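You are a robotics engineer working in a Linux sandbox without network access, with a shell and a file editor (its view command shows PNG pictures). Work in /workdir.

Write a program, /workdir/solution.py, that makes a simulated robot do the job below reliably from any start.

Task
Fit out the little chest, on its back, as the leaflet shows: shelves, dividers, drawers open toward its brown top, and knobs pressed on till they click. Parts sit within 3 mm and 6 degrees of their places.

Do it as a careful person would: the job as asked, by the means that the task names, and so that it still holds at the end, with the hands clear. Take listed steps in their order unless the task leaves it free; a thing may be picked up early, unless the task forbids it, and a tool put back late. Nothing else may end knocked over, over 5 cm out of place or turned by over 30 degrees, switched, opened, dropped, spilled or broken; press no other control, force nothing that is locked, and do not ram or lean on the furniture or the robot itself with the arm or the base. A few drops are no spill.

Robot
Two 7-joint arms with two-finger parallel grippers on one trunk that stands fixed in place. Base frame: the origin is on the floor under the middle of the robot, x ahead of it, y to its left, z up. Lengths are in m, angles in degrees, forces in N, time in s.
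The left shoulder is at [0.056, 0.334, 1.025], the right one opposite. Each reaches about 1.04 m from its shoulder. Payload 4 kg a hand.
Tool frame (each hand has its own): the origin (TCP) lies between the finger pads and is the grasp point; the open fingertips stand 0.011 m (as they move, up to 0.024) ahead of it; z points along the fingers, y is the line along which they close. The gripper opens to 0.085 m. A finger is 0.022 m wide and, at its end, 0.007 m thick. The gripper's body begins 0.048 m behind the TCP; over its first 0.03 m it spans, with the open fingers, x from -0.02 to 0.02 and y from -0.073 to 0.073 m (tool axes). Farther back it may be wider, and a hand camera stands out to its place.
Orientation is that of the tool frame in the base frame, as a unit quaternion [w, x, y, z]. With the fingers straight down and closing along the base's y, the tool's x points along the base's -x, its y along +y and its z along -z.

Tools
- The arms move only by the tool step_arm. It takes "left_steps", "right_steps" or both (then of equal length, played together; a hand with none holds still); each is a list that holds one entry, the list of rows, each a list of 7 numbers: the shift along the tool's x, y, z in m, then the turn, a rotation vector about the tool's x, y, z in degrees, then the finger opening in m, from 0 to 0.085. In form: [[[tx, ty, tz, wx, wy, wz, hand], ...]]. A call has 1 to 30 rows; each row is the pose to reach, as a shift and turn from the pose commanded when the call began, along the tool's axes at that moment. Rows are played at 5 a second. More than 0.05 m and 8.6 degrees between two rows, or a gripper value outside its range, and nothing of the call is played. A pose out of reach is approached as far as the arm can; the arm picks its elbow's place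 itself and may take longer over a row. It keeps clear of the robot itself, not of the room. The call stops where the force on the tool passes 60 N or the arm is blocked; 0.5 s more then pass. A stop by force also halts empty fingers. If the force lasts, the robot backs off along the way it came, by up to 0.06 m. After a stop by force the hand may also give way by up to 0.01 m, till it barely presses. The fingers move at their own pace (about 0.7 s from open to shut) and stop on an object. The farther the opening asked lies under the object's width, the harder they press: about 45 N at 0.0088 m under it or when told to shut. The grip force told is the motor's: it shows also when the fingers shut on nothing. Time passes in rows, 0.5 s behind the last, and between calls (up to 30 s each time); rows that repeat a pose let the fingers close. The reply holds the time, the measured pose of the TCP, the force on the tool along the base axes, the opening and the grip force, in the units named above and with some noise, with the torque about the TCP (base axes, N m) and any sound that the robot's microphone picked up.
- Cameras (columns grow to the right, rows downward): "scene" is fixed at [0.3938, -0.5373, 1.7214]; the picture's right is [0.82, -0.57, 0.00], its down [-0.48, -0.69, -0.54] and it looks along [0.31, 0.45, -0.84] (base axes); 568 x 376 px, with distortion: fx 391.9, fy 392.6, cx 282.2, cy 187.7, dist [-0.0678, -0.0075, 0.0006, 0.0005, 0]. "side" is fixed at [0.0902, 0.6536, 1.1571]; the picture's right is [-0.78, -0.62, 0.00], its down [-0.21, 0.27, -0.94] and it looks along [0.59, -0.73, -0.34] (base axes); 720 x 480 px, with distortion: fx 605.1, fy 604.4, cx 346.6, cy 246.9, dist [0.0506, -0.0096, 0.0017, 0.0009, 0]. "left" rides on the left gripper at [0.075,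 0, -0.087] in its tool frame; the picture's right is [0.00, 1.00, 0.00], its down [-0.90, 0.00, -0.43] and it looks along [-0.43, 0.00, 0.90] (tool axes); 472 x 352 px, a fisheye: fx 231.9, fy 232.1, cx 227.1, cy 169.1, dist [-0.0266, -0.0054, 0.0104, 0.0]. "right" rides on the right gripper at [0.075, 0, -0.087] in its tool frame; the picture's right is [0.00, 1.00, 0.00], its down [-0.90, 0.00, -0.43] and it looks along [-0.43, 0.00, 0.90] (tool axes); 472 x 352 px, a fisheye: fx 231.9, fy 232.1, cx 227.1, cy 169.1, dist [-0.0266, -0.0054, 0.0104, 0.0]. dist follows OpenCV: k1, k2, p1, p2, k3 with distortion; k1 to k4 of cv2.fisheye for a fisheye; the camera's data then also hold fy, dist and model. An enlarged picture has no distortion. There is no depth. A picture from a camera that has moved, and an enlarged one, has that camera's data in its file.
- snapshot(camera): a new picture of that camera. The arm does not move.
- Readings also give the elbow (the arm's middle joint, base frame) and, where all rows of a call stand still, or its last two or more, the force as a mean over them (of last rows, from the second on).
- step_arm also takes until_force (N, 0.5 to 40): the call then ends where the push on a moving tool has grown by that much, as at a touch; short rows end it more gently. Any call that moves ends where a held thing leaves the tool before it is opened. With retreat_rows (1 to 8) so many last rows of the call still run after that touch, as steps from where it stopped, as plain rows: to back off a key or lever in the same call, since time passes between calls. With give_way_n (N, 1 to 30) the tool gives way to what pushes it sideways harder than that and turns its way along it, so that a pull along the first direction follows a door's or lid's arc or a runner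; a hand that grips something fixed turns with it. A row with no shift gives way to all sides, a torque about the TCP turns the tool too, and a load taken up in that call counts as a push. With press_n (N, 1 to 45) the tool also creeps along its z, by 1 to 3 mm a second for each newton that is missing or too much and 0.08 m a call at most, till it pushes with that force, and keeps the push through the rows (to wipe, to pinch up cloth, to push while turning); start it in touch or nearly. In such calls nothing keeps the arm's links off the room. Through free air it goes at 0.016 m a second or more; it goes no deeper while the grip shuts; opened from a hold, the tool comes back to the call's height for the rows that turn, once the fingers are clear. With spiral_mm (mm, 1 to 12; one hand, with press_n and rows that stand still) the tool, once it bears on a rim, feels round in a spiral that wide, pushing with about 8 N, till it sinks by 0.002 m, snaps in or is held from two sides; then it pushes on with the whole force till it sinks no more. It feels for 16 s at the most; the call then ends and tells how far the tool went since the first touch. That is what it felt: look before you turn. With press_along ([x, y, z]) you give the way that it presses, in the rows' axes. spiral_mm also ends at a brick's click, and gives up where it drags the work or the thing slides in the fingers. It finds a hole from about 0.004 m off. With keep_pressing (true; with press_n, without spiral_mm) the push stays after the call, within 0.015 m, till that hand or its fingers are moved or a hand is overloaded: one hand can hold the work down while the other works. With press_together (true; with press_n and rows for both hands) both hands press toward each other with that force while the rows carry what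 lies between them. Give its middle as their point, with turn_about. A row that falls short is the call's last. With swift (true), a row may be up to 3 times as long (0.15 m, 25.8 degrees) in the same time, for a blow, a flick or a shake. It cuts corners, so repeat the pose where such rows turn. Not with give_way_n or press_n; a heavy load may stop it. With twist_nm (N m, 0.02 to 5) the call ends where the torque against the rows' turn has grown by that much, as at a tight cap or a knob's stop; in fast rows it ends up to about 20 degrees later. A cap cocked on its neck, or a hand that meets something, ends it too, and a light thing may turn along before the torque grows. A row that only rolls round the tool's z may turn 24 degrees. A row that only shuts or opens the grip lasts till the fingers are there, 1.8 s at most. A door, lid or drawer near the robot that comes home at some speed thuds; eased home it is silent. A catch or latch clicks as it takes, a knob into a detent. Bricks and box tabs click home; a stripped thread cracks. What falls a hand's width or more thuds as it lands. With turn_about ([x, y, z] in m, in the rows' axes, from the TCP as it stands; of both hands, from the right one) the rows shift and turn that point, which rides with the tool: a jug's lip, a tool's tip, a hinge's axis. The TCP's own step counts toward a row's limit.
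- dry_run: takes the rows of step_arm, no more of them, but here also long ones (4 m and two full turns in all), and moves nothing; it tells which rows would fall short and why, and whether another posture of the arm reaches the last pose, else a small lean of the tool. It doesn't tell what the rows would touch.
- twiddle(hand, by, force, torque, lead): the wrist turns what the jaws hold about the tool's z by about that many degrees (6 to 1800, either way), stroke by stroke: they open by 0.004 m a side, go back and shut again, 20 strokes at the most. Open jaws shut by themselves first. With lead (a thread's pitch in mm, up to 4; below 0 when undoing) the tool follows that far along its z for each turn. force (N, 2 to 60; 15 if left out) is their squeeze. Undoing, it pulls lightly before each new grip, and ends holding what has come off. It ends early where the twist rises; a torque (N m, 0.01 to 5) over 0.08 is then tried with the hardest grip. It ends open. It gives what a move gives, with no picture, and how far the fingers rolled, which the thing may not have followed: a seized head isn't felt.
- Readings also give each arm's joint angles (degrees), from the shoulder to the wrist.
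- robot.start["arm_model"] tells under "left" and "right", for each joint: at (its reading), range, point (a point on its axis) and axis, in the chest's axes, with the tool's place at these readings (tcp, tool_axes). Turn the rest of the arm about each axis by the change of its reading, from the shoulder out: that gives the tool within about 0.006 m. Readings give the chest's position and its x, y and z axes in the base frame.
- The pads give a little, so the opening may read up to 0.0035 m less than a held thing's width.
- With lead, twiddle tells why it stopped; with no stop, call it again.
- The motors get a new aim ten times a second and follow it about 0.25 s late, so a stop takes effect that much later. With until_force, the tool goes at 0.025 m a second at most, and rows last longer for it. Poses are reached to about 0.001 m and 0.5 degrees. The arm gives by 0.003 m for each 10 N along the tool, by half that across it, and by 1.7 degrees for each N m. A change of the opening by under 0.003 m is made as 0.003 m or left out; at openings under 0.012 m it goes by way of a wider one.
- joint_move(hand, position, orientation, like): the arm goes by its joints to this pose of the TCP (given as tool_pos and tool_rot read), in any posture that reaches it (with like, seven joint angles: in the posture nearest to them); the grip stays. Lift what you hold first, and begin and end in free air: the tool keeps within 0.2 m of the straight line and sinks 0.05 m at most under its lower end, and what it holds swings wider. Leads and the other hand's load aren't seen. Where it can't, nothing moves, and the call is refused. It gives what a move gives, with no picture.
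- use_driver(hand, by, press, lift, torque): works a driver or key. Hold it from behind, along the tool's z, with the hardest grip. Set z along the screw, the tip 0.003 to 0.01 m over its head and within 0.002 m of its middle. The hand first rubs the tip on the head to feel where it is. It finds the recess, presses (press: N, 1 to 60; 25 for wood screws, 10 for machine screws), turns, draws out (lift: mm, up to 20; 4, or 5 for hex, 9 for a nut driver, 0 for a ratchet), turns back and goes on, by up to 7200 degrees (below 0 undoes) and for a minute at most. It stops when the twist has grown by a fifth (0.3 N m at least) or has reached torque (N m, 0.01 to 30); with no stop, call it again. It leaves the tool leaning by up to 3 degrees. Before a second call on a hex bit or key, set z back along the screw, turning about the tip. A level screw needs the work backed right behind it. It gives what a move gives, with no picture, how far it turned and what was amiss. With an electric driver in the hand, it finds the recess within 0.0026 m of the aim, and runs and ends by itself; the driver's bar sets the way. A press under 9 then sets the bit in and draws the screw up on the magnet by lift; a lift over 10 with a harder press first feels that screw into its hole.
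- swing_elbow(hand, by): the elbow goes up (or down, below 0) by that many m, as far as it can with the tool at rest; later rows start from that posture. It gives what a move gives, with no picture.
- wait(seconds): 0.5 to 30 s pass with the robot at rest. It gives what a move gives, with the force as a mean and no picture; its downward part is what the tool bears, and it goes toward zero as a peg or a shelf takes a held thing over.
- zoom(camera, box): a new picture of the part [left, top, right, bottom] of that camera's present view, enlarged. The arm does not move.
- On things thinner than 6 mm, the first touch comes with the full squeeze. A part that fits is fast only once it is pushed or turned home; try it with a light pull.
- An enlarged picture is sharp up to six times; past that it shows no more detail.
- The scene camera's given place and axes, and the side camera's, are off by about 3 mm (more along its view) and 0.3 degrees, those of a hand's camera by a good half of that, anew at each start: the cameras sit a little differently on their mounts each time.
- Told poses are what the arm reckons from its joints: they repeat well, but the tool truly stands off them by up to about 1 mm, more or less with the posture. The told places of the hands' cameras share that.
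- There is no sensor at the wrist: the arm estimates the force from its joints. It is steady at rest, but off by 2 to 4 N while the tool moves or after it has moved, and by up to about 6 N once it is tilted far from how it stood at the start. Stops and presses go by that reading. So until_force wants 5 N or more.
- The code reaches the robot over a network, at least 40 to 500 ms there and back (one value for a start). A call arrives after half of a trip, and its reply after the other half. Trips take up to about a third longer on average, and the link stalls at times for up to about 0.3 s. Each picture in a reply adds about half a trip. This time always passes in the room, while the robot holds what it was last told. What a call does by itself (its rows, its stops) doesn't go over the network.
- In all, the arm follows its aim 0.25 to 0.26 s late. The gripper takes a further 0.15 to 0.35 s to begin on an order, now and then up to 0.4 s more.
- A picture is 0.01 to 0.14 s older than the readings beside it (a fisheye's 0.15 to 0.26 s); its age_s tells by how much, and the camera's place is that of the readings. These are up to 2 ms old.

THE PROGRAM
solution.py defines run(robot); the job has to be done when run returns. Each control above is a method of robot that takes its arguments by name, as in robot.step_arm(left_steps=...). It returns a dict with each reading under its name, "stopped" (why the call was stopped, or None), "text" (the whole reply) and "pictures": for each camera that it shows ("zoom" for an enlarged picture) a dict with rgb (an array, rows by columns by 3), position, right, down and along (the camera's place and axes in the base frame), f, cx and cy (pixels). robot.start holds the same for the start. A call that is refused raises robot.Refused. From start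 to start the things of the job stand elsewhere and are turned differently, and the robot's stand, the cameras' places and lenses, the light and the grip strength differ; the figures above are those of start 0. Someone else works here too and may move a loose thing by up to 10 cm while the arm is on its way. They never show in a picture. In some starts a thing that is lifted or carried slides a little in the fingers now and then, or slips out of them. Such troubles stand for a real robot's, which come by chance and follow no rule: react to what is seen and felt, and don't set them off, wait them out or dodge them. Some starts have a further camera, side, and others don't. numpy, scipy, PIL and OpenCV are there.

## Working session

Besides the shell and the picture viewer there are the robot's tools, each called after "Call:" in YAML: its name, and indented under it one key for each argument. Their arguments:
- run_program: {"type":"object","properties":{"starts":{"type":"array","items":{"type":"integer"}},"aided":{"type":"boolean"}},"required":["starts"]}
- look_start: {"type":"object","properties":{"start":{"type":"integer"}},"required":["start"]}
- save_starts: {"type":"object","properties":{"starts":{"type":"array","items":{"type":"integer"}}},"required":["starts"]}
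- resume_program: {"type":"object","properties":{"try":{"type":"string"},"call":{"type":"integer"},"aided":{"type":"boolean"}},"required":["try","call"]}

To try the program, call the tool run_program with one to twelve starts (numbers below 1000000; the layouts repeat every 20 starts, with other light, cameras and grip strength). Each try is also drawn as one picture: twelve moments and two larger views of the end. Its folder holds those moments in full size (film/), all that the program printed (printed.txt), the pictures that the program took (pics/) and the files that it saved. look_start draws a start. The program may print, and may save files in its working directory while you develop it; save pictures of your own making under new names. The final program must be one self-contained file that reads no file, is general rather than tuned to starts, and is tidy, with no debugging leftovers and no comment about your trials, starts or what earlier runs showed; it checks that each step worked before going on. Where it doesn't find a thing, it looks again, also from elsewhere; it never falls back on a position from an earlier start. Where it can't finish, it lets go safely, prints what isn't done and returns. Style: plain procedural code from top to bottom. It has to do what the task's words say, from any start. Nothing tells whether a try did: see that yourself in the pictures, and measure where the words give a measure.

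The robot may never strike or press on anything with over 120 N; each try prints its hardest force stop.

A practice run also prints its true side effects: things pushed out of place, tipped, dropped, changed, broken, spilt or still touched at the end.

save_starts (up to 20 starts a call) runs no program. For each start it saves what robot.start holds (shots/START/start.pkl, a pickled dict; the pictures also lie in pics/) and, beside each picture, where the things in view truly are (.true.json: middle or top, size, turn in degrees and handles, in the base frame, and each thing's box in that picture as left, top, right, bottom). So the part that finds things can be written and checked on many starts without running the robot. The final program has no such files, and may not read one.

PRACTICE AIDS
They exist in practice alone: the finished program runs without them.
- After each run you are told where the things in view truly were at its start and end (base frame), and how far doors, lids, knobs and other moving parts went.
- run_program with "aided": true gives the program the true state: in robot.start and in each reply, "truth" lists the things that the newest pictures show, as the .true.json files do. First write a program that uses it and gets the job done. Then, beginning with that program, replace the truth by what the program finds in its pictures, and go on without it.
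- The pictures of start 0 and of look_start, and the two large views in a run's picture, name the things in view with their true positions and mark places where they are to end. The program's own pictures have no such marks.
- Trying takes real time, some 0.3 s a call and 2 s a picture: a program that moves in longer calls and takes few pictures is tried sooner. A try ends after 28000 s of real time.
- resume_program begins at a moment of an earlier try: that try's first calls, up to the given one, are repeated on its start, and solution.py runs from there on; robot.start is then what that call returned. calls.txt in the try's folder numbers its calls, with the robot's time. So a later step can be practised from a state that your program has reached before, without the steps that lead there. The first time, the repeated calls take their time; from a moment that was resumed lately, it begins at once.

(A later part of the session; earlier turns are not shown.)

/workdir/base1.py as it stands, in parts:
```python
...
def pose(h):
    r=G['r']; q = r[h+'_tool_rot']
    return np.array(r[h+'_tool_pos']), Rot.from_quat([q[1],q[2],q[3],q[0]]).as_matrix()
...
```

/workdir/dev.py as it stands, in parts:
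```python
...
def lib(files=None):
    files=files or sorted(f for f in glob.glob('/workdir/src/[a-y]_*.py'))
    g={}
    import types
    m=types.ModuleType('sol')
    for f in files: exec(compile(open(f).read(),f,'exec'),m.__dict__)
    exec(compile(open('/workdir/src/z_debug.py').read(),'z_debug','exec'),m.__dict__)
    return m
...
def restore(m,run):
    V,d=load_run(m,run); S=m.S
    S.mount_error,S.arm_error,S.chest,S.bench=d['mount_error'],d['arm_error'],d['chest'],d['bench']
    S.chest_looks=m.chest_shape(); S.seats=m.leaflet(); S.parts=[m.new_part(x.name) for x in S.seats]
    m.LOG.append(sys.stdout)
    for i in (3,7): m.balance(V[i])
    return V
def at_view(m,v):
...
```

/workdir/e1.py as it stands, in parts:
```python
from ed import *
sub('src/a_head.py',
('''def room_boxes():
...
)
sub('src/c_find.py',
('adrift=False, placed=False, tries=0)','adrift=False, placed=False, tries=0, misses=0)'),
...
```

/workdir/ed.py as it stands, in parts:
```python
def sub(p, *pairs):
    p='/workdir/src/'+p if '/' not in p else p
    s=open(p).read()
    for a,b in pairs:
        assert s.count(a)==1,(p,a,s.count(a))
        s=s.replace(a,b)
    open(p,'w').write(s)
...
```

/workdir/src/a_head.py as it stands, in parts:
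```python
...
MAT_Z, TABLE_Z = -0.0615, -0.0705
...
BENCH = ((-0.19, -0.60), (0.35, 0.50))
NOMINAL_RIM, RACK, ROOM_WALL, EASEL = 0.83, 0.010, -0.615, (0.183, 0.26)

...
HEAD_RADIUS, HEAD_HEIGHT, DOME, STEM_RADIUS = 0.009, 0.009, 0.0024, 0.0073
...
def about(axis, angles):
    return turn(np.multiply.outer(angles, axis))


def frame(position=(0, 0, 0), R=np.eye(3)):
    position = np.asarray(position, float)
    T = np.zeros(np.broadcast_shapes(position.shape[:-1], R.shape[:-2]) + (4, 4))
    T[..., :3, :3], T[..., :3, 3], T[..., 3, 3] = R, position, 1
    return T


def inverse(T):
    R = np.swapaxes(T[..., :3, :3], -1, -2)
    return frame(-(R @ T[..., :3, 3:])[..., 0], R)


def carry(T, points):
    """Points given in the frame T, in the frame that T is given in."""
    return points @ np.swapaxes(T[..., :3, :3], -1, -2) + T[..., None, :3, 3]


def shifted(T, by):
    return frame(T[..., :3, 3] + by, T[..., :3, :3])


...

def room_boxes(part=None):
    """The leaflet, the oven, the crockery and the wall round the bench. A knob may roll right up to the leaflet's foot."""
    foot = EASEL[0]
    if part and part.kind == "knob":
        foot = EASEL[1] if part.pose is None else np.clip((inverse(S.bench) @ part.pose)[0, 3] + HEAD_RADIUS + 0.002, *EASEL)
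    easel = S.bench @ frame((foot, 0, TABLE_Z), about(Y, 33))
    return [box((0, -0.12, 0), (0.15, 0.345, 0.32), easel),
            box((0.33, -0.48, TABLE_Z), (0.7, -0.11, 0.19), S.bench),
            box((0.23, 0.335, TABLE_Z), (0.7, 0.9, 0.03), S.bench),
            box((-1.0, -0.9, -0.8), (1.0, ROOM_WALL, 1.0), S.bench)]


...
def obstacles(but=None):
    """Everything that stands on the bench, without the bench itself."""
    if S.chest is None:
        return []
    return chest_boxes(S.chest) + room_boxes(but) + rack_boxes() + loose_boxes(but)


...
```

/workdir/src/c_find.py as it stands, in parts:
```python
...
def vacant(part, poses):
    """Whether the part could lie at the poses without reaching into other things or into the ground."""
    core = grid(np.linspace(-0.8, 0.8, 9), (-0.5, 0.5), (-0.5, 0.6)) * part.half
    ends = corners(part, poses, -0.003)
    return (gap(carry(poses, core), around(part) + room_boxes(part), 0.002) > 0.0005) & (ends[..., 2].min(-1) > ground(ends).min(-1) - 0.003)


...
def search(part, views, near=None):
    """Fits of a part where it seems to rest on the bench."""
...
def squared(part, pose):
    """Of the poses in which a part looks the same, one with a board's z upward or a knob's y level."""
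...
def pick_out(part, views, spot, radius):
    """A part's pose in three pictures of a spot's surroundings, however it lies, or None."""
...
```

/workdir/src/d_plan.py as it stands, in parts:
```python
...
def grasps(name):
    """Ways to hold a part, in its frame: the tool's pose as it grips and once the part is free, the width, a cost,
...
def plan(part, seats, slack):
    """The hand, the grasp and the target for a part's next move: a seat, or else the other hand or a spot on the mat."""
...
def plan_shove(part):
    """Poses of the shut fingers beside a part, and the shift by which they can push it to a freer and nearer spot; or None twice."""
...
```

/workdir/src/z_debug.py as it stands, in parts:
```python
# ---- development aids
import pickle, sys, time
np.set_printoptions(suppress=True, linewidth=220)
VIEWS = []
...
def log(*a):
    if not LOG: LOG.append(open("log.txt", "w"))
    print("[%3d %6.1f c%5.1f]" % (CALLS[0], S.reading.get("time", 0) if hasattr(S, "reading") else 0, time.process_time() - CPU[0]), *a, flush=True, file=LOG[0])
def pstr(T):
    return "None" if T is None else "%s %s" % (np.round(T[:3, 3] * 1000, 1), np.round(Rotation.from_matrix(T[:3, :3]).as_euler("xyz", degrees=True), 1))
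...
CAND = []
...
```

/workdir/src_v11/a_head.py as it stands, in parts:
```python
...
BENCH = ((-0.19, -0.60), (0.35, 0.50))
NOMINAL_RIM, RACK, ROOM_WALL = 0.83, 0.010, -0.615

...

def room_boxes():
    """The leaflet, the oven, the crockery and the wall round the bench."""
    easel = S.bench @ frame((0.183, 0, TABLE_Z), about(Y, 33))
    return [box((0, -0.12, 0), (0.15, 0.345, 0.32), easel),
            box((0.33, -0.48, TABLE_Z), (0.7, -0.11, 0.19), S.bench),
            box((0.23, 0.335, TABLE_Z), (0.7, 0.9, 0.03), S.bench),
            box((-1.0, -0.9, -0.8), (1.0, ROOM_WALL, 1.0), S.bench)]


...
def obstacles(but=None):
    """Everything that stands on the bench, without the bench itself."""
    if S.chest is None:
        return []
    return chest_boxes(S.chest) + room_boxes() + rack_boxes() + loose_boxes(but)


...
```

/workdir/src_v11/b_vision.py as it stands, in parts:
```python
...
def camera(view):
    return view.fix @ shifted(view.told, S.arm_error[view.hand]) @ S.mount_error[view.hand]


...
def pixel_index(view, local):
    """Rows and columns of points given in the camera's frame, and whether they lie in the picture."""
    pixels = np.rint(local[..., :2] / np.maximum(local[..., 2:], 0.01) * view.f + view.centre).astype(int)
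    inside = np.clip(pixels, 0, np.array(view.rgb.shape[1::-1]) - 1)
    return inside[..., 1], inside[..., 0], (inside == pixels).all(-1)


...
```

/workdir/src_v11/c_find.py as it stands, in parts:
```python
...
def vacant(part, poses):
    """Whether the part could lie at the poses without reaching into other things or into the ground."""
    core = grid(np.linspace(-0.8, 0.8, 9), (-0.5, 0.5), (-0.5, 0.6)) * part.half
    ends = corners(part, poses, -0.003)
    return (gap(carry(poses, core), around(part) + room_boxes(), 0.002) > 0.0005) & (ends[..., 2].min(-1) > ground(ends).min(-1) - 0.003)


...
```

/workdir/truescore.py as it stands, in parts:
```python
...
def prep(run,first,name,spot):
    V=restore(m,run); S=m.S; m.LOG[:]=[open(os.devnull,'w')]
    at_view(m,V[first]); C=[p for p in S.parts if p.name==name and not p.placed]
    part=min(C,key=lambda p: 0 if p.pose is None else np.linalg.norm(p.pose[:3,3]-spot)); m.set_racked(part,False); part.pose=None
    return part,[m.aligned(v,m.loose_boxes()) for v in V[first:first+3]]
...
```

```bash
cd /workdir && cat > nonetest.py <<'EOF'
from dev import *
import re,os,warnings
warnings.simplefilter('ignore')
m=lib()
def describe(part,job):
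    if not job: return 'None'
    g,e=job.source@job.gripping,job.target@job.carrying
    return '%s w%.0f slack%.0f tilt %.0f,%.0f %s %s'%(job.hand,job.width*1e3,job.slack*1e3,np.degrees(np.arccos(min(1,-g[2,2]))),np.degrees(np.arccos(min(1,-e[2,2]))),'PASS' if job.passing else 'seat' if job.seat else 'STAGE',m.pstr(job.target))
def chain(part,n=6):
    S=m.S; seats=[s for s in S.seats if s.name==part.name and s.part is None]
    for k in range(n):
        t=time.process_time()
        job=m.plan(part,seats,m.SLACK) or m.plan(part,seats,m.TIGHT)
        if job:
            print('   ',describe(part,job),'%.1fs'%(time.process_time()-t))
            if job.seat: return True
            part.pose=m.squared(part,job.target); part.adrift=False
        else:
            poses,shift=m.plan_shove(part); print('    shove',shift,poses is not None and len(poses),'%.1fs'%(time.process_time()-t))
            if shift is None: return False
            part.pose=m.shifted(part.pose,shift)
if __name__=='__main__':
  for run in sys.argv[1:]:
    V=restore(m,run); S=m.S; last=None; prev=None
    for l in open(f'runs/{run}/log.txt'):
        x=re.search(r'\. view (\d+)',l)
        if x: last=int(x.group(1))
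        x=re.search(r'\] (hunt .*(True|False) v\d+|inspect) \w+ \[(.*?)\] \[(.*?)\]',l)
        if x: prev=x
        x=re.search(r'JOB (\w+) (None|False)',l)
        if x: name=x.group(1); break
    at_view(m,V[last]); pos=np.array(prev.group(3).split(),float)/1000
    part=min([p for p in S.parts if p.name==name and not p.placed],key=lambda p:0 if p.pose is None else np.linalg.norm(p.pose[:3,3]-pos))
    part.pose=m.frame(pos,m.Rotation.from_euler('xyz',np.array(prev.group(4).split(),float),degrees=True).as_matrix()); part.adrift=prev.group(2)=='True'
    m.grasps.cache_clear(); print(run,name,m.pstr(part.pose),part.adrift); chain(part)
EOF
python3 nonetest.py 012_start60 012_start61 012_start62 012_start68; python3 hunttest.py 012_start73:13,16,69,95,98 012_start78:37,40 012_start68:166,169,210 2>&1 | grep -v -i "warn\|pstr" | cut -c1-150
```

```text
012_start60 shelf [797.7 243.9 784.5] [ 89.5   0.1 -90.1] True
    shove [-0.03897114  0.0225      0.        ] 28 2.2s
    left w50 slack7 tilt 8,90 PASS [705.   -0.  807.3] [ 0.1  0.  90.5] 1.4s
012_start61 red [ 746.8 -393.2  791.2] [89.7  0.1 25.5] False
    right w60 slack7 tilt 0,0 STAGE [570.1 129.8 790.2] [ 90.  -0. -60.] 4.8s
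    left w48 slack7 tilt 65,25 STAGE [610.1 229.8 799.5] [  0.   0. 180.] 4.6s
    left w48 slack7 tilt 16,16 seat [729.1   5.7 811.5] [ -0.   -0.  -90.1] 0.1s
012_start62 purple [ 609.3 -392.7  786.8] [ 97.1   1.4 -12.3] True
    right w60 slack7 tilt 27,65 STAGE [ 520.3 -130.   848.4] [ 30. -90.   0.] 2.3s
    left w42 slack7 tilt 65,25 seat [581.3  50.  811.1] [ -0.   0. -90.] 0.3s
012_start68 knob [630.5 214.1 778.9] [-94.9  90.    0. ] False
    left w18 slack3 tilt 45,45 STAGE [540.2 480.6 778.3] [  0.   0. -90.] 4.6s
    left w18 slack7 tilt 0,0 seat [630.2 142.6 850.7] [  -0.    0. -120.] 0.7s
art73 13 shelf 0.1 [662.6 143.3 793.4] [-4.5  0.  90. ] 0.85/1.08 next 0.78/1.07 n_near 12 3s
art73 16 shelf 0.015 [662.3 143.7 793.2] [-4.8  0.  89.9] 0.82/1.30 next 0.71/1.09 n_near 10 3s
art73 69 divider 0.1 [589.4 134.4 796. ] [ -0.   -0.1 179.6] 0.81/0.93 next [] n_near 14 3s
art73 95 divider 0.1 [ 628.2 -130.1  802.4] [-2.4 -0.5 -0.2] 0.86/0.30 next 0.66/0.19 n_near 25 8s
art73 98 divider 0.2 [ 627.3 -128.8  802.5] [ 0.3 -0.1  0. ] 0.82/0.25 next 0.49/0.15 n_near 19 13s
art78 37 divider 0.1 [701.6 163.9 807.9] [-0.3 -0.1  1. ] 0.80/0.51 next 0.68/0.51 n_near 4 12s
art78 40 divider 0.2 [701.6 163.6 808.2] [-0.3  0.1  1.9] 0.74/0.30 next 0.59/0.65 n_near 7 16s
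art68 166 knob 0.1 None [] next 0.62/0.00 n_near 0 8s
art68 169 knob 0.2 [883.8 305.3 789.2] [34.8 52.4 17.2] 0.52/0.85 next 0.52/0.85 n_near 14 11s
art68 210 knob 0.13 None [] next 0.56/-0.14 n_near 0 10s
```

```bash
cd /workdir && cat > t5.py <<'EOF'
from truescore import *
import warnings; warnings.simplefilter('ignore')
p=np.array((.83,.063,.769))
for first in (166,169,172,210,221):
    part,views=prep('012_start68',first,'knob',p); m.CAND.clear()
    pose=m.pick_out(part,views,p+(-.03,.02,0),.11)
    near=sorted([(round(float(b),2),round(float(a),2)) for _,q,b,a in m.CAND if np.linalg.norm(q[:3,3]-p)<.005],reverse=True)[:2]
    print(first,m.pstr(pose),near,[bool(m.pixel_index(v,m.carry(m.inverse(m.camera(v)),p[None]))[2][0]) for v in views])
EOF
python3 t5.py
```

```text
166 [849.3  35.9 771.7] [ 129.5   82.7 -154.6] [(0.44, 0.64), (0.37, 0.46)] [True, True, True]
169 None [(0.49, 0.59), (0.47, 0.63)] [True, True, True]
172 None [(0.41, 0.61), (0.41, 0.5)] [True, True, True]
210 None [(0.4, 0.49), (0.39, 0.56)] [True, True, True]
221 [854.5  35.9 781.6] [-93.8  58.1 -16.9] [] [True, True, True]
```

```bash
cd /workdir && cat > e2.py <<'EOF'
from ed import *
sub('src/a_head.py',
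('''def room_boxes(part=None):
    """The leaflet, the oven, the crockery and the wall round the bench. A knob may roll right up to the leaflet's foot."""
    foot = EASEL[0]
    if part and part.kind == "knob":
        foot = EASEL[1] if part.pose is None else np.clip((inverse(S.bench) @ part.pose)[0, 3] + HEAD_RADIUS + 0.002, *EASEL)
    easel = S.bench @ frame((foot, 0, TABLE_Z), about(Y, 33))
''','''def room_boxes():
    """The leaflet, the oven, the crockery and the wall round the bench."""
    easel = S.bench @ frame((0.183, 0, TABLE_Z), about(Y, 33))
'''),
('NOMINAL_RIM, RACK, ROOM_WALL, EASEL = 0.83, 0.010, -0.615, (0.183, 0.26)','NOMINAL_RIM, RACK, ROOM_WALL = 0.83, 0.010, -0.615'),
('room_boxes(but) + rack','room_boxes() + rack'),
)
sub('src/c_find.py',('room_boxes(part), 0.002)','room_boxes(), 0.002)'))
sub('src/z_debug.py',('import pickle, sys, time\n','import pickle, sys, time, warnings\nwarnings.filterwarnings("ignore", "Gimbal")\n'))
EOF
python3 e2.py && ./build.sh && rm -rf src_v12 && cp -r src src_v12
```

```text
2130 solution.py
```

Call:
run_program:
  starts: [60,63,64,67,70,71,74,75,77,79]

```text
start 60: the program ran to its end; ended at 1262 s after 635 calls; force stops 0; side effects: none; picture: runs/013_start60/film.png
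truly, at the start (base frame, m): chest shelf middle [0.765, 0.245, 0.794], turned -90.0 degrees; chest shelf middle [0.815, 0.245, 0.794], turned -90.0 degrees; chest divider middle [0.69, 0.235, 0.797], turned -90.0 degrees; chest divider middle [0.69, 0.19, 0.797], turned -90.0 degrees; chest divider middle [0.69, 0.145, 0.797], turned -90.0 degrees; red little drawer middle [0.723, -0.48, 0.794], turned 156.0 degrees; yellow little drawer middle [0.572, 0.156, 0.803], turned -87.0 degrees; blue little drawer middle [0.715, -0.17, 0.803], turned 0.0 degrees; green little drawer middle [0.689, -0.301, 0.803], turned -5.0 degrees; pink little drawer middle [0.62, -0.185, 0.803], turned -90.0 degrees; purple little drawer middle [0.934, -0.196, 0.794], turned -116.0 degrees; drawer knob middle [0.578, -0.333, 0.778], turned -101.0 degrees; drawer knob middle [0.563, -0.267, 0.778], turned -178.0 degrees; drawer knob middle [0.733, 0.299, 0.778], turned 171.0 degrees; drawer knob middle [0.675, 0.367, 0.778], turned 45.0 degrees; drawer knob middle [0.629, 0.342, 0.778], turned 25.0 degrees
truly, at the end (base frame, m): chest shelf middle [0.655, -0.001, 0.806], turned 90.0 degrees; chest shelf middle [0.705, -0.001, 0.806], turned -90.0 degrees; chest divider middle [0.729, -0.028, 0.803], turned -90.0 degrees; chest divider middle [0.729, 0.028, 0.803], turned -90.0 degrees; chest divider middle [0.68, 0.0, 0.803], turned -90.0 degrees; red little drawer middle [0.729, 0.056, 0.815], turned -89.0 degrees; yellow little drawer middle [0.729, 0.0, 0.815], turned -89.0 degrees; blue little drawer middle [0.729, -0.056, 0.815], turned -89.0 degrees; green little drawer middle [0.68, 0.042, 0.815], turned -90.0 degrees; pink little drawer middle [0.681, -0.042, 0.815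], turned -90.0 degrees; purple little drawer middle [0.954, -0.191, 0.794], turned -114.0 degrees; drawer knob middle [0.578, -0.333, 0.778], turned -101.0 degrees; drawer knob middle [0.563, -0.267, 0.778], turned -178.0 degrees; drawer knob middle [0.733, 0.299, 0.778], turned 171.0 degrees; drawer knob middle [0.675, 0.367, 0.778], turned 45.0 degrees; drawer knob middle [0.629, 0.342, 0.778], turned 25.0 degrees
Not done: purple, knob, knob, knob, knob, knob, knob

start 63: the program ran to its end; ended at 1590 s after 866 calls; force stops 0; side effects: chest knob1 on the floor; picture: runs/013_start63/film.png
truly, at the start (base frame, m): chest shelf middle [0.665, 0.195, 0.794], turned -90.0 degrees; chest shelf middle [0.715, 0.195, 0.794], turned -90.0 degrees; chest divider middle [0.59, 0.185, 0.797], turned -90.0 degrees; chest divider middle [0.59, 0.14, 0.797], turned -90.0 degrees; chest divider middle [0.59, 0.095, 0.797], turned -90.0 degrees; red little drawer middle [0.463, -0.432, 0.803], turned 100.0 degrees; yellow little drawer middle [0.441, 0.179, 0.803], turned -84.0 degrees; blue little drawer middle [0.615, -0.22, 0.803], turned 0.0 degrees; green little drawer middle [0.646, -0.465, 0.803], turned 12.0 degrees; pink little drawer middle [0.52, -0.235, 0.803], turned -90.0 degrees; purple little drawer middle [0.72, -0.306, 0.803], turned -116.0 degrees; drawer knob middle [0.553, -0.329, 0.778], turned -15.0 degrees; drawer knob middle [0.466, -0.331, 0.778], turned -113.0 degrees; drawer knob middle [0.463, 0.105, 0.778], turned 3.0 degrees; drawer knob middle [0.629, 0.248, 0.778], turned 64.0 degrees; drawer knob middle [0.622, 0.291, 0.778], turned -13.0 degrees
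truly, at the end (base frame, m): chest shelf middle [0.556, -0.048, 0.806], turned -90.0 degrees; chest shelf middle [0.606, -0.049, 0.806], turned -90.0 degrees; chest divider middle [0.63, -0.077, 0.803], turned -90.0 degrees; chest divider middle [0.63, -0.021, 0.803], turned -90.0 degrees; chest divider middle [0.581, -0.049, 0.803], turned -90.0 degrees; red little drawer middle [0.63, 0.007, 0.815], turned -90.0 degrees; yellow little drawer middle [0.63, -0.049, 0.815], turned -90.0 degrees; blue little drawer middle [0.63, -0.105, 0.815], turned -90.0 degrees; green little drawer middle [0.582, -0.007, 0.815], turned -90.0 degrees; pink little drawer middle [0.581, -0.092, 0.815], turned -90.0 degrees; purple little drawer middle [0.532, -0.05, 0.815], turned -90.0 degrees; drawer knob middle [0.63, 0.007, 0.851], turned -60.0 degrees; drawer knob middle [0.008, 0.008, 0.009], turned 74.0 degrees; drawer knob middle [0.532, -0.05, 0.851], turned -68.0 degrees; drawer knob middle [0.582, -0.007, 0.851], turned -47.0 degrees; drawer knob middle [0.581, -0.092, 0.851], turned -136.0 degrees
Not done: knob

start 64: the program ran to its end; ended at 1291 s after 542 calls; force stops 0; side effects: none; picture: runs/013_start64/film.png
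truly, at the start (base frame, m): chest shelf middle [0.765, 0.245, 0.794], turned -90.0 degrees; chest shelf middle [0.815, 0.245, 0.794], turned -90.0 degrees; chest divider middle [0.69, 0.235, 0.797], turned -90.0 degrees; chest divider middle [0.69, 0.19, 0.797], turned -90.0 degrees; chest divider middle [0.69, 0.145, 0.797], turned -90.0 degrees; red little drawer middle [0.711, -0.462, 0.794], turned -103.0 degrees; yellow little drawer middle [0.748, 0.373, 0.803], turned -148.0 degrees; blue little drawer middle [0.715, -0.17, 0.803], turned 0.0 degrees; green little drawer middle [0.793, -0.292, 0.803], turned -46.0 degrees; pink little drawer middle [0.62, -0.185, 0.803], turned -90.0 degrees; purple little drawer middle [0.866, -0.146, 0.802], turned 180.0 degrees; drawer knob middle [0.75, -0.377, 0.778], turned -30.0 degrees; drawer knob middle [0.619, -0.391, 0.778], turned 151.0 degrees; drawer knob middle [0.682, 0.373, 0.778], turned -165.0 degrees; drawer knob middle [0.63, 0.296, 0.778], turned -167.0 degrees; drawer knob middle [0.529, 0.272, 0.778], turned 12.0 degrees
truly, at the end (base frame, m): chest shelf middle [0.655, 0.0, 0.806], turned -90.0 degrees; chest shelf middle [0.705, 0.0, 0.806], turned -90.0 degrees; chest divider middle [0.73, 0.028, 0.803], turned -90.0 degrees; chest divider middle [0.678, 0.191, 0.799], turned -90.0 degrees; chest divider middle [0.681, 0.0, 0.803], turned 90.0 degrees; red little drawer middle [0.711, -0.462, 0.794], turned -103.0 degrees; yellow little drawer middle [0.748, 0.373, 0.803], turned -148.0 degrees; blue little drawer middle [0.715, -0.17, 0.803], turned 0.0 degrees; green little drawer middle [0.793, -0.292, 0.803], turned -46.0 degrees; pink little drawer middle [0.62, -0.185, 0.803],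 turned -90.0 degrees; purple little drawer middle [0.866, -0.146, 0.802], turned 180.0 degrees; drawer knob middle [0.75, -0.377, 0.778], turned -30.0 degrees; drawer knob middle [0.619, -0.391, 0.778], turned 151.0 degrees; drawer knob middle [0.682, 0.373, 0.778], turned -165.0 degrees; drawer knob middle [0.63, 0.296, 0.778], turned -167.0 degrees; drawer knob middle [0.529, 0.272, 0.778], turned 12.0 degrees
Not done: divider, red, yellow, blue, green, pink, purple, knob, knob, knob, knob, knob, knob

start 67: the program ran to its end; ended at 1304 s after 654 calls; force stops 0; side effects: none; picture: runs/013_start67/film.png
truly, at the start (base frame, m): chest shelf middle [0.765, 0.345, 0.794], turned -90.0 degrees; chest shelf middle [0.815, 0.345, 0.794], turned -90.0 degrees; chest divider middle [0.69, 0.335, 0.797], turned -90.0 degrees; chest divider middle [0.69, 0.29, 0.797], turned -90.0 degrees; chest divider middle [0.69, 0.245, 0.797], turned -90.0 degrees; red little drawer middle [0.541, -0.209, 0.803], turned 32.0 degrees; yellow little drawer middle [0.615, 0.469, 0.803], turned 91.0 degrees; blue little drawer middle [0.715, -0.07, 0.803], turned 0.0 degrees; green little drawer middle [0.697, -0.328, 0.802], turned -49.0 degrees; pink little drawer middle [0.62, -0.085, 0.803], turned -90.0 degrees; purple little drawer middle [0.915, -0.055, 0.799], turned -175.0 degrees; drawer knob middle [0.602, -0.205, 0.778], turned 147.0 degrees; drawer knob middle [0.616, -0.311, 0.778], turned 124.0 degrees; drawer knob middle [0.809, 0.226, 0.778], turned -32.0 degrees; drawer knob middle [0.56, 0.46, 0.778], turned 28.0 degrees; drawer knob middle [0.576, 0.335, 0.778], turned 8.0 degrees
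truly, at the end (base frame, m): chest shelf middle [0.656, 0.099, 0.806], turned 90.0 degrees; chest shelf middle [0.705, 0.1, 0.806], turned -90.0 degrees; chest divider middle [0.729, 0.072, 0.803], turned -90.0 degrees; chest divider middle [0.729, 0.128, 0.803], turned -90.0 degrees; chest divider middle [0.68, 0.1, 0.803], turned -90.0 degrees; red little drawer middle [0.73, 0.156, 0.815], turned -90.0 degrees; yellow little drawer middle [0.729, 0.1, 0.815], turned -90.0 degrees; blue little drawer middle [0.73, 0.044, 0.815], turned -90.0 degrees; green little drawer middle [0.681, 0.142, 0.815], turned -90.0 degrees; pink little drawer middle [0.681, 0.058, 0.815], turned -90.0 degrees; purple little drawer middle [0.631, 0.1, 0.815], turned -90.0 degrees; drawer knob middle [0.681, 0.058, 0.851], turned -79.0 degrees; drawer knob middle [0.631, 0.1, 0.851], turned -173.0 degrees; drawer knob middle [0.73, 0.044, 0.851], turned 61.0 degrees; drawer knob middle [0.729, 0.1, 0.851], turned 141.0 degrees; drawer knob middle [0.73, 0.156, 0.851], turned 0.0 degrees
The chest is fitted out.

start 70: the program ran to its end; ended at 1686 s after 854 calls; force stops 0; side effects: none; picture: runs/013_start70/film.png
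truly, at the start (base frame, m): chest shelf middle [0.715, 0.295, 0.794], turned -90.0 degrees; chest shelf middle [0.765, 0.295, 0.794], turned -90.0 degrees; chest divider middle [0.64, 0.285, 0.797], turned -90.0 degrees; chest divider middle [0.64, 0.24, 0.797], turned -90.0 degrees; chest divider middle [0.64, 0.195, 0.797], turned -90.0 degrees; red little drawer middle [0.693, -0.425, 0.781], turned 37.0 degrees; yellow little drawer middle [0.524, 0.427, 0.803], turned 8.0 degrees; blue little drawer middle [0.672, -0.211, 0.803], turned -146.0 degrees; green little drawer middle [0.665, -0.3, 0.803], turned 0.0 degrees; pink little drawer middle [0.57, -0.135, 0.803], turned -90.0 degrees; purple little drawer middle [0.821, -0.165, 0.801], turned 19.0 degrees; drawer knob middle [0.51, -0.218, 0.778], turned -22.0 degrees; drawer knob middle [0.537, -0.363, 0.778], turned -1.0 degrees; drawer knob middle [0.496, 0.312, 0.778], turned 106.0 degrees; drawer knob middle [0.658, 0.437, 0.778], turned -171.0 degrees; drawer knob middle [0.475, 0.201, 0.778], turned 140.0 degrees
truly, at the end (base frame, m): chest shelf middle [0.606, 0.05, 0.806], turned -90.0 degrees; chest shelf middle [0.655, 0.049, 0.806], turned -90.0 degrees; chest divider middle [0.679, 0.022, 0.803], turned -90.0 degrees; chest divider middle [0.68, 0.078, 0.803], turned -90.0 degrees; chest divider middle [0.631, 0.051, 0.803], turned -90.0 degrees; red little drawer middle [0.68, 0.106, 0.815], turned -90.0 degrees; yellow little drawer middle [0.68, 0.051, 0.815], turned -90.0 degrees; blue little drawer middle [0.68, -0.005, 0.815], turned -90.0 degrees; green little drawer middle [0.631, 0.093, 0.815], turned -90.0 degrees; pink little drawer middle [0.631, 0.009, 0.815], turned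 -90.0 degrees; purple little drawer middle [0.582, 0.051, 0.815], turned -90.0 degrees; drawer knob middle [0.68, -0.005, 0.851], turned -143.0 degrees; drawer knob middle [0.582, 0.051, 0.851], turned 109.0 degrees; drawer knob middle [0.631, 0.093, 0.851], turned 163.0 degrees; drawer knob middle [0.68, 0.051, 0.851], turned -143.0 degrees; drawer knob middle [0.68, 0.106, 0.851], turned -144.0 degrees
The chest is fitted out.

start 71: the program ran to its end; ended at 1686 s after 874 calls; force stops 0; side effects: none; picture: runs/013_start71/film.png
truly, at the start (base frame, m): chest shelf middle [0.765, 0.295, 0.794], turned -90.0 degrees; chest shelf middle [0.815, 0.295, 0.794], turned -90.0 degrees; chest divider middle [0.69, 0.285, 0.797], turned -90.0 degrees; chest divider middle [0.69, 0.24, 0.797], turned -90.0 degrees; chest divider middle [0.69, 0.195, 0.797], turned -90.0 degrees; red little drawer middle [0.623, -0.389, 0.8], turned 103.0 degrees; yellow little drawer middle [0.538, 0.194, 0.803], turned -131.0 degrees; blue little drawer middle [0.715, -0.12, 0.803], turned 0.0 degrees; green little drawer middle [0.594, -0.266, 0.803], turned -114.0 degrees; pink little drawer middle [0.719, -0.207, 0.803], turned 100.0 degrees; purple little drawer middle [0.857, -0.142, 0.802], turned 156.0 degrees; drawer knob middle [0.791, -0.319, 0.778], turned -89.0 degrees; drawer knob middle [0.839, -0.303, 0.778], turned 53.0 degrees; drawer knob middle [0.621, 0.298, 0.778], turned -59.0 degrees; drawer knob middle [0.534, 0.421, 0.778], turned -15.0 degrees; drawer knob middle [0.72, 0.343, 0.778], turned 36.0 degrees
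truly, at the end (base frame, m): chest shelf middle [0.656, 0.049, 0.806], turned -90.0 degrees; chest shelf middle [0.705, 0.049, 0.806], turned -90.0 degrees; chest divider middle [0.73, 0.022, 0.803], turned -90.0 degrees; chest divider middle [0.729, 0.078, 0.803], turned -90.0 degrees; chest divider middle [0.68, 0.05, 0.803], turned -90.0 degrees; red little drawer middle [0.729, 0.106, 0.815], turned -90.0 degrees; yellow little drawer middle [0.73, 0.05, 0.815], turned -90.0 degrees; blue little drawer middle [0.729, -0.006, 0.815], turned -90.0 degrees; green little drawer middle [0.681, 0.092, 0.815], turned -90.0 degrees; pink little drawer middle [0.681, 0.008, 0.815], turned -90.0 degrees; purple little drawer middle [0.631, 0.05, 0.815], turned -90.0 degrees; drawer knob middle [0.73, 0.05, 0.851], turned -33.0 degrees; drawer knob middle [0.631, 0.05, 0.851], turned -100.0 degrees; drawer knob middle [0.729, 0.106, 0.851], turned 14.0 degrees; drawer knob middle [0.534, 0.421, 0.778], turned -15.0 degrees; drawer knob middle [0.681, 0.008, 0.851], turned 79.0 degrees
Not done: knob

start 74: the program ran to its end; ended at 1434 s after 664 calls; force stops 0; side effects: none; picture: runs/013_start74/film.png
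truly, at the start (base frame, m): chest shelf middle [0.715, 0.345, 0.794], turned -90.0 degrees; chest shelf middle [0.765, 0.345, 0.794], turned -90.0 degrees; chest divider middle [0.64, 0.335, 0.797], turned -90.0 degrees; chest divider middle [0.64, 0.29, 0.797], turned -90.0 degrees; chest divider middle [0.64, 0.245, 0.797], turned -90.0 degrees; red little drawer middle [0.518, -0.216, 0.803], turned 165.0 degrees; yellow little drawer middle [0.653, 0.482, 0.803], turned -87.0 degrees; blue little drawer middle [0.665, -0.07, 0.803], turned 0.0 degrees; green little drawer middle [0.599, -0.302, 0.803], turned -57.0 degrees; pink little drawer middle [0.57, -0.085, 0.803], turned -90.0 degrees; purple little drawer middle [0.841, -0.103, 0.794], turned 90.0 degrees; drawer knob middle [0.556, -0.377, 0.769], turned -111.0 degrees; drawer knob middle [0.737, -0.198, 0.778], turned -81.0 degrees; drawer knob middle [0.492, 0.287, 0.778], turned -40.0 degrees; drawer knob middle [0.633, 0.362, 0.778], turned 102.0 degrees; drawer knob middle [0.51, 0.489, 0.778], turned -60.0 degrees
truly, at the end (base frame, m): chest shelf middle [0.604, 0.1, 0.806], turned 90.0 degrees; chest shelf middle [0.653, 0.1, 0.806], turned 90.0 degrees; chest divider middle [0.677, 0.072, 0.803], turned 90.0 degrees; chest divider middle [0.628, 0.1, 0.803], turned -90.0 degrees; chest divider middle [0.678, 0.129, 0.803], turned -90.0 degrees; red little drawer middle [0.678, 0.156, 0.815], turned -90.0 degrees; yellow little drawer middle [0.677, 0.101, 0.815], turned -90.0 degrees; blue little drawer middle [0.677, 0.045, 0.815], turned -90.0 degrees; green little drawer middle [0.629, 0.143, 0.815], turned -90.0 degrees; pink little drawer middle [0.629, 0.059, 0.815], turned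 -90.0 degrees; purple little drawer middle [0.832, -0.113, 0.781], turned 90.0 degrees; drawer knob middle [0.556, -0.377, 0.769], turned -111.0 degrees; drawer knob middle [0.735, -0.198, 0.778], turned -81.0 degrees; drawer knob middle [0.491, 0.287, 0.778], turned -41.0 degrees; drawer knob middle [0.633, 0.362, 0.778], turned 102.0 degrees; drawer knob middle [0.51, 0.489, 0.778], turned -60.0 degrees
Not done: purple, knob, knob, knob, knob, knob, knob

start 75: the program ran to its end; ended at 1485 s after 726 calls; force stops 0; side effects: none; picture: runs/013_start75/film.png
truly, at the start (base frame, m): chest shelf middle [0.715, 0.195, 0.794], turned -90.0 degrees; chest shelf middle [0.765, 0.195, 0.794], turned -90.0 degrees; chest divider middle [0.64, 0.185, 0.797], turned -90.0 degrees; chest divider middle [0.64, 0.14, 0.797], turned -90.0 degrees; chest divider middle [0.64, 0.095, 0.797], turned -90.0 degrees; red little drawer middle [0.756, -0.427, 0.803], turned 51.0 degrees; yellow little drawer middle [0.658, 0.332, 0.803], turned 0.0 degrees; blue little drawer middle [0.665, -0.22, 0.803], turned 0.0 degrees; green little drawer middle [0.632, -0.336, 0.803], turned -166.0 degrees; pink little drawer middle [0.57, -0.235, 0.803], turned -90.0 degrees; purple little drawer middle [0.853, -0.25, 0.799], turned -139.0 degrees; drawer knob middle [0.512, -0.409, 0.778], turned -109.0 degrees; drawer knob middle [0.563, -0.484, 0.769], turned -53.0 degrees; drawer knob middle [0.514, 0.211, 0.778], turned 166.0 degrees; drawer knob middle [0.684, 0.269, 0.778], turned -40.0 degrees; drawer knob middle [0.692, 0.085, 0.778], turned 118.0 degrees
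truly, at the end (base frame, m): chest shelf middle [0.606, -0.05, 0.806], turned -90.0 degrees; chest shelf middle [0.655, -0.05, 0.806], turned -90.0 degrees; chest divider middle [0.679, -0.078, 0.803], turned 90.0 degrees; chest divider middle [0.679, -0.022, 0.803], turned -90.0 degrees; chest divider middle [0.63, -0.05, 0.803], turned -90.0 degrees; red little drawer middle [0.68, 0.006, 0.815], turned -90.0 degrees; yellow little drawer middle [0.679, -0.049, 0.815], turned -90.0 degrees; blue little drawer middle [0.68, -0.105, 0.815], turned -90.0 degrees; green little drawer middle [0.631, -0.008, 0.815], turned -90.0 degrees; pink little drawer middle [0.631, -0.092, 0.815], turned -90.0 degrees; purple little drawer middle [0.582, -0.051, 0.815], turned -90.0 degrees; drawer knob middle [0.582, -0.051, 0.851], turned 7.0 degrees; drawer knob middle [0.68, -0.105, 0.851], turned -25.0 degrees; drawer knob middle [0.68, 0.006, 0.851], turned 52.0 degrees; drawer knob middle [0.679, -0.049, 0.851], turned -10.0 degrees; drawer knob middle [0.631, -0.092, 0.851], turned 147.0 degrees
The chest is fitted out.

start 77: the program ran to its end; ended at 1201 s after 660 calls; force stops 0; side effects: none; picture: runs/013_start77/film.png
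truly, at the start (base frame, m): chest shelf middle [0.715, 0.145, 0.794], turned -90.0 degrees; chest shelf middle [0.765, 0.145, 0.794], turned -90.0 degrees; chest divider middle [0.64, 0.135, 0.797], turned -90.0 degrees; chest divider middle [0.64, 0.09, 0.797], turned -90.0 degrees; chest divider middle [0.64, 0.045, 0.797], turned -90.0 degrees; red little drawer middle [0.515, -0.378, 0.803], turned -175.0 degrees; yellow little drawer middle [0.563, 0.101, 0.803], turned 67.0 degrees; blue little drawer middle [0.665, -0.27, 0.803], turned 0.0 degrees; green little drawer middle [0.672, -0.5, 0.803], turned -30.0 degrees; pink little drawer middle [0.57, -0.285, 0.803], turned -90.0 degrees; purple little drawer middle [0.781, -0.322, 0.803], turned -99.0 degrees; drawer knob middle [0.661, -0.423, 0.778], turned 180.0 degrees; drawer knob middle [0.74, -0.432, 0.778], turned 38.0 degrees; drawer knob middle [0.525, 0.258, 0.778], turned 169.0 degrees; drawer knob middle [0.589, 0.248, 0.778], turned -61.0 degrees; drawer knob middle [0.515, 0.039, 0.778], turned 12.0 degrees
truly, at the end (base frame, m): chest shelf middle [0.606, -0.101, 0.806], turned -90.0 degrees; chest shelf middle [0.655, -0.101, 0.806], turned -90.0 degrees; chest divider middle [0.679, -0.072, 0.803], turned -90.0 degrees; chest divider middle [0.63, -0.1, 0.803], turned -90.0 degrees; chest divider middle [0.68, -0.128, 0.803], turned -90.0 degrees; red little drawer middle [0.679, -0.044, 0.815], turned -90.0 degrees; yellow little drawer middle [0.68, -0.099, 0.815], turned -90.0 degrees; blue little drawer middle [0.68, -0.156, 0.815], turned -90.0 degrees; green little drawer middle [0.63, -0.058, 0.815], turned -90.0 degrees; pink little drawer middle [0.631, -0.142, 0.815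], turned -90.0 degrees; purple little drawer middle [0.581, -0.099, 0.815], turned -90.0 degrees; drawer knob middle [0.68, -0.156, 0.851], turned 120.0 degrees; drawer knob middle [0.68, -0.099, 0.851], turned 10.0 degrees; drawer knob middle [0.679, -0.044, 0.851], turned 144.0 degrees; drawer knob middle [0.631, -0.142, 0.851], turned -78.0 degrees; drawer knob middle [0.581, -0.099, 0.851], turned -79.0 degrees
The chest is fitted out.

start 79: the program ran to its end; ended at 856 s after 364 calls; force stops 0; side effects: chest drawer red on the floor; picture: runs/013_start79/film.png
truly, at the start (base frame, m): chest shelf middle [0.765, 0.145, 0.794], turned -90.0 degrees; chest shelf middle [0.815, 0.145, 0.794], turned -90.0 degrees; chest divider middle [0.69, 0.135, 0.797], turned -90.0 degrees; chest divider middle [0.69, 0.09, 0.797], turned -90.0 degrees; chest divider middle [0.69, 0.045, 0.797], turned -90.0 degrees; red little drawer middle [0.553, -0.38, 0.803], turned 98.0 degrees; yellow little drawer middle [0.734, 0.292, 0.803], turned -145.0 degrees; blue little drawer middle [0.715, -0.27, 0.803], turned 0.0 degrees; green little drawer middle [0.569, -0.512, 0.803], turned -86.0 degrees; pink little drawer middle [0.62, -0.285, 0.803], turned -90.0 degrees; purple little drawer middle [0.87, -0.307, 0.801], turned 26.0 degrees; drawer knob middle [0.719, -0.508, 0.778], turned 0.0 degrees; drawer knob middle [0.669, -0.38, 0.778], turned -162.0 degrees; drawer knob middle [0.541, 0.148, 0.778], turned -168.0 degrees; drawer knob middle [0.537, 0.202, 0.778], turned 101.0 degrees; drawer knob middle [0.608, 0.269, 0.778], turned -41.0 degrees
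truly, at the end (base frame, m): chest shelf middle [0.655, -0.101, 0.806], turned -90.0 degrees; chest shelf middle [0.704, -0.1, 0.806], turned -90.0 degrees; chest divider middle [0.729, -0.072, 0.803], turned -90.0 degrees; chest divider middle [0.68, -0.1, 0.803], turned -90.0 degrees; chest divider middle [0.728, -0.128, 0.803], turned -90.0 degrees; red little drawer middle [-0.175, -0.66, 0.024], turned -114.0 degrees; yellow little drawer middle [0.734, 0.292, 0.803], turned -145.0 degrees; blue little drawer middle [0.715, -0.27, 0.803], turned 0.0 degrees; green little drawer middle [0.569, -0.512, 0.803], turned -86.0 degrees; pink little drawer middle [0.62, -0.285, 0.803], turned -90.0 degrees; purple little drawer middle [0.87, -0.307, 0.801], turned 26.0 degrees; drawer knob middle [0.719, -0.508, 0.778], turned 0.0 degrees; drawer knob middle [0.669, -0.38, 0.778], turned -162.0 degrees; drawer knob middle [0.541, 0.148, 0.778], turned -168.0 degrees; drawer knob middle [0.537, 0.202, 0.778], turned 101.0 degrees; drawer knob middle [0.608, 0.269, 0.778], turned -41.0 degrees
Not done: red, yellow, blue, green, pink, purple, knob, knob, knob, knob, knob, knob
```

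```bash
cd /workdir && ls && W=330 python3 lg.py 013_start71 013_start60 2>&1 | head -150
```

```text
__pycache__
base0.py
base1.py
build.sh
dev.py
e1.py
e2.py
ed.py
exp_joint.py
fitchest.py
foot.py
gl.py
htest.py
huestat.py
hunttest.py
kbias.py
kset.py
ktest.py
kview.py
lastview.py
lg.py
mark.py
mont.py
nonetest.py
ov.py
pecks.py
pecks2.py
pics
plantest.py
rack.py
room.py
rows.py
runs
shots
showfit.py
sl.py
sol_v8.py
solution.py
src
src_v10
src_v11
src_v12
src_v8
src_v9
start0
t1.py
t2.py
t3.py
t4.py
t5.py
tint.py
tint2.py
truescore.py
truth.py
v
vt.py
== 013_start71 done 16 t 1685.5 cpu 380.9
    no-knob i she@38:lw6t0,0 . in
    i div@119:lw6t8,8 DROP24 LOST@131 H0.1@144A H0.015@153A
    i red@187:rw42t11,8>> hold@202 0.83 (1.25 -0.67 -1.21 | -0.10 1.54 0.02) i red@210:lw48t8,8 . in
    i blu@279:rw48t16,16 DROP7 <293:'heard: thud'> LOST@294 H0.1@305 i blu@308:lw48t35,55>> hold@322 0.85 (0.02 -0.16 0.00 | 2.00 -0.04 -0.01) s s i blu@331:lw48t16,16 . in
    i pin@393:rw42t8,8 lean9.2/1.0 DROP1 <420:'heard: thud'> LOST@421 H0.1@432 i pin@435:lw76t55,35>> REFUSED it found no way there; nothing moved@445 i pin@456:lw42t8,8 . in
    i kno@516:rw18t8,8 DROP5 <528:'heard: thud'> LOST@529 H0.1@540 i kno@543:rw18t25,65>> i kno@563:rw18t16,16 DROP18 LOST@575 H0.1@590A H0.015@599A kno@599:rw18t9,8 ..... <620:'heard: snap', "stopped in row 10 (right hand): the force on the tool >
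    i kno@653:lw18t8,8 take0.57 . snap
    i-None@701 H0.1@710 i-None@713 H0.2@722 i-None@725 H0.1@734 i kno@737:rw18t8,8>> i kno@757:lw18t65,25 REFUSED it found no way there; nothing moved@768 . snap
    H0.13@807- H0.13@844-
== 013_start60 done 10 t 1261.9 cpu 328.3
    i she@38:lw6t10,8 DROP7 LOST@50 H0.1@61A H0.015@70A she@70:lw6t15,8 REFUSED it found no way there; nothing moved@79 . in
    i red@208:rw42t0,0>> i red@228:rw48t25,25 hold@246 0.70 (-0.91 3.52 -1.21 | -0.09 0.41 -0.08) . in
    i gre@337:rw76t8,8 DROP0 <350:'heard: thud'> LOST@351 H0.1@362 i gre@365:rw76t8,8 . in
    i pin@393:rw42t0,0 DROP24 LOST@408 H0.1@419A H0.015@428A pin@428:rw42t16,0>> i pin@448:rw42t8,8 . in
    i pur@477:rw6t35,35>> i pur@490:rw6t35,35>> i pur@503:rw6t45,45>> i pur@516:rw6t45,45>> i pur@529:rw6t45,45>> i pur@542:rw6t45,45>> i pur@555:rw6t45,45>> i pur@568:rw6t45,45>> i pur@581:rw6t45,45>> i pur@594:rw6t45,45>> i pur@607:rw6t45,45>> i pur@620:rw6t45,45>>
```

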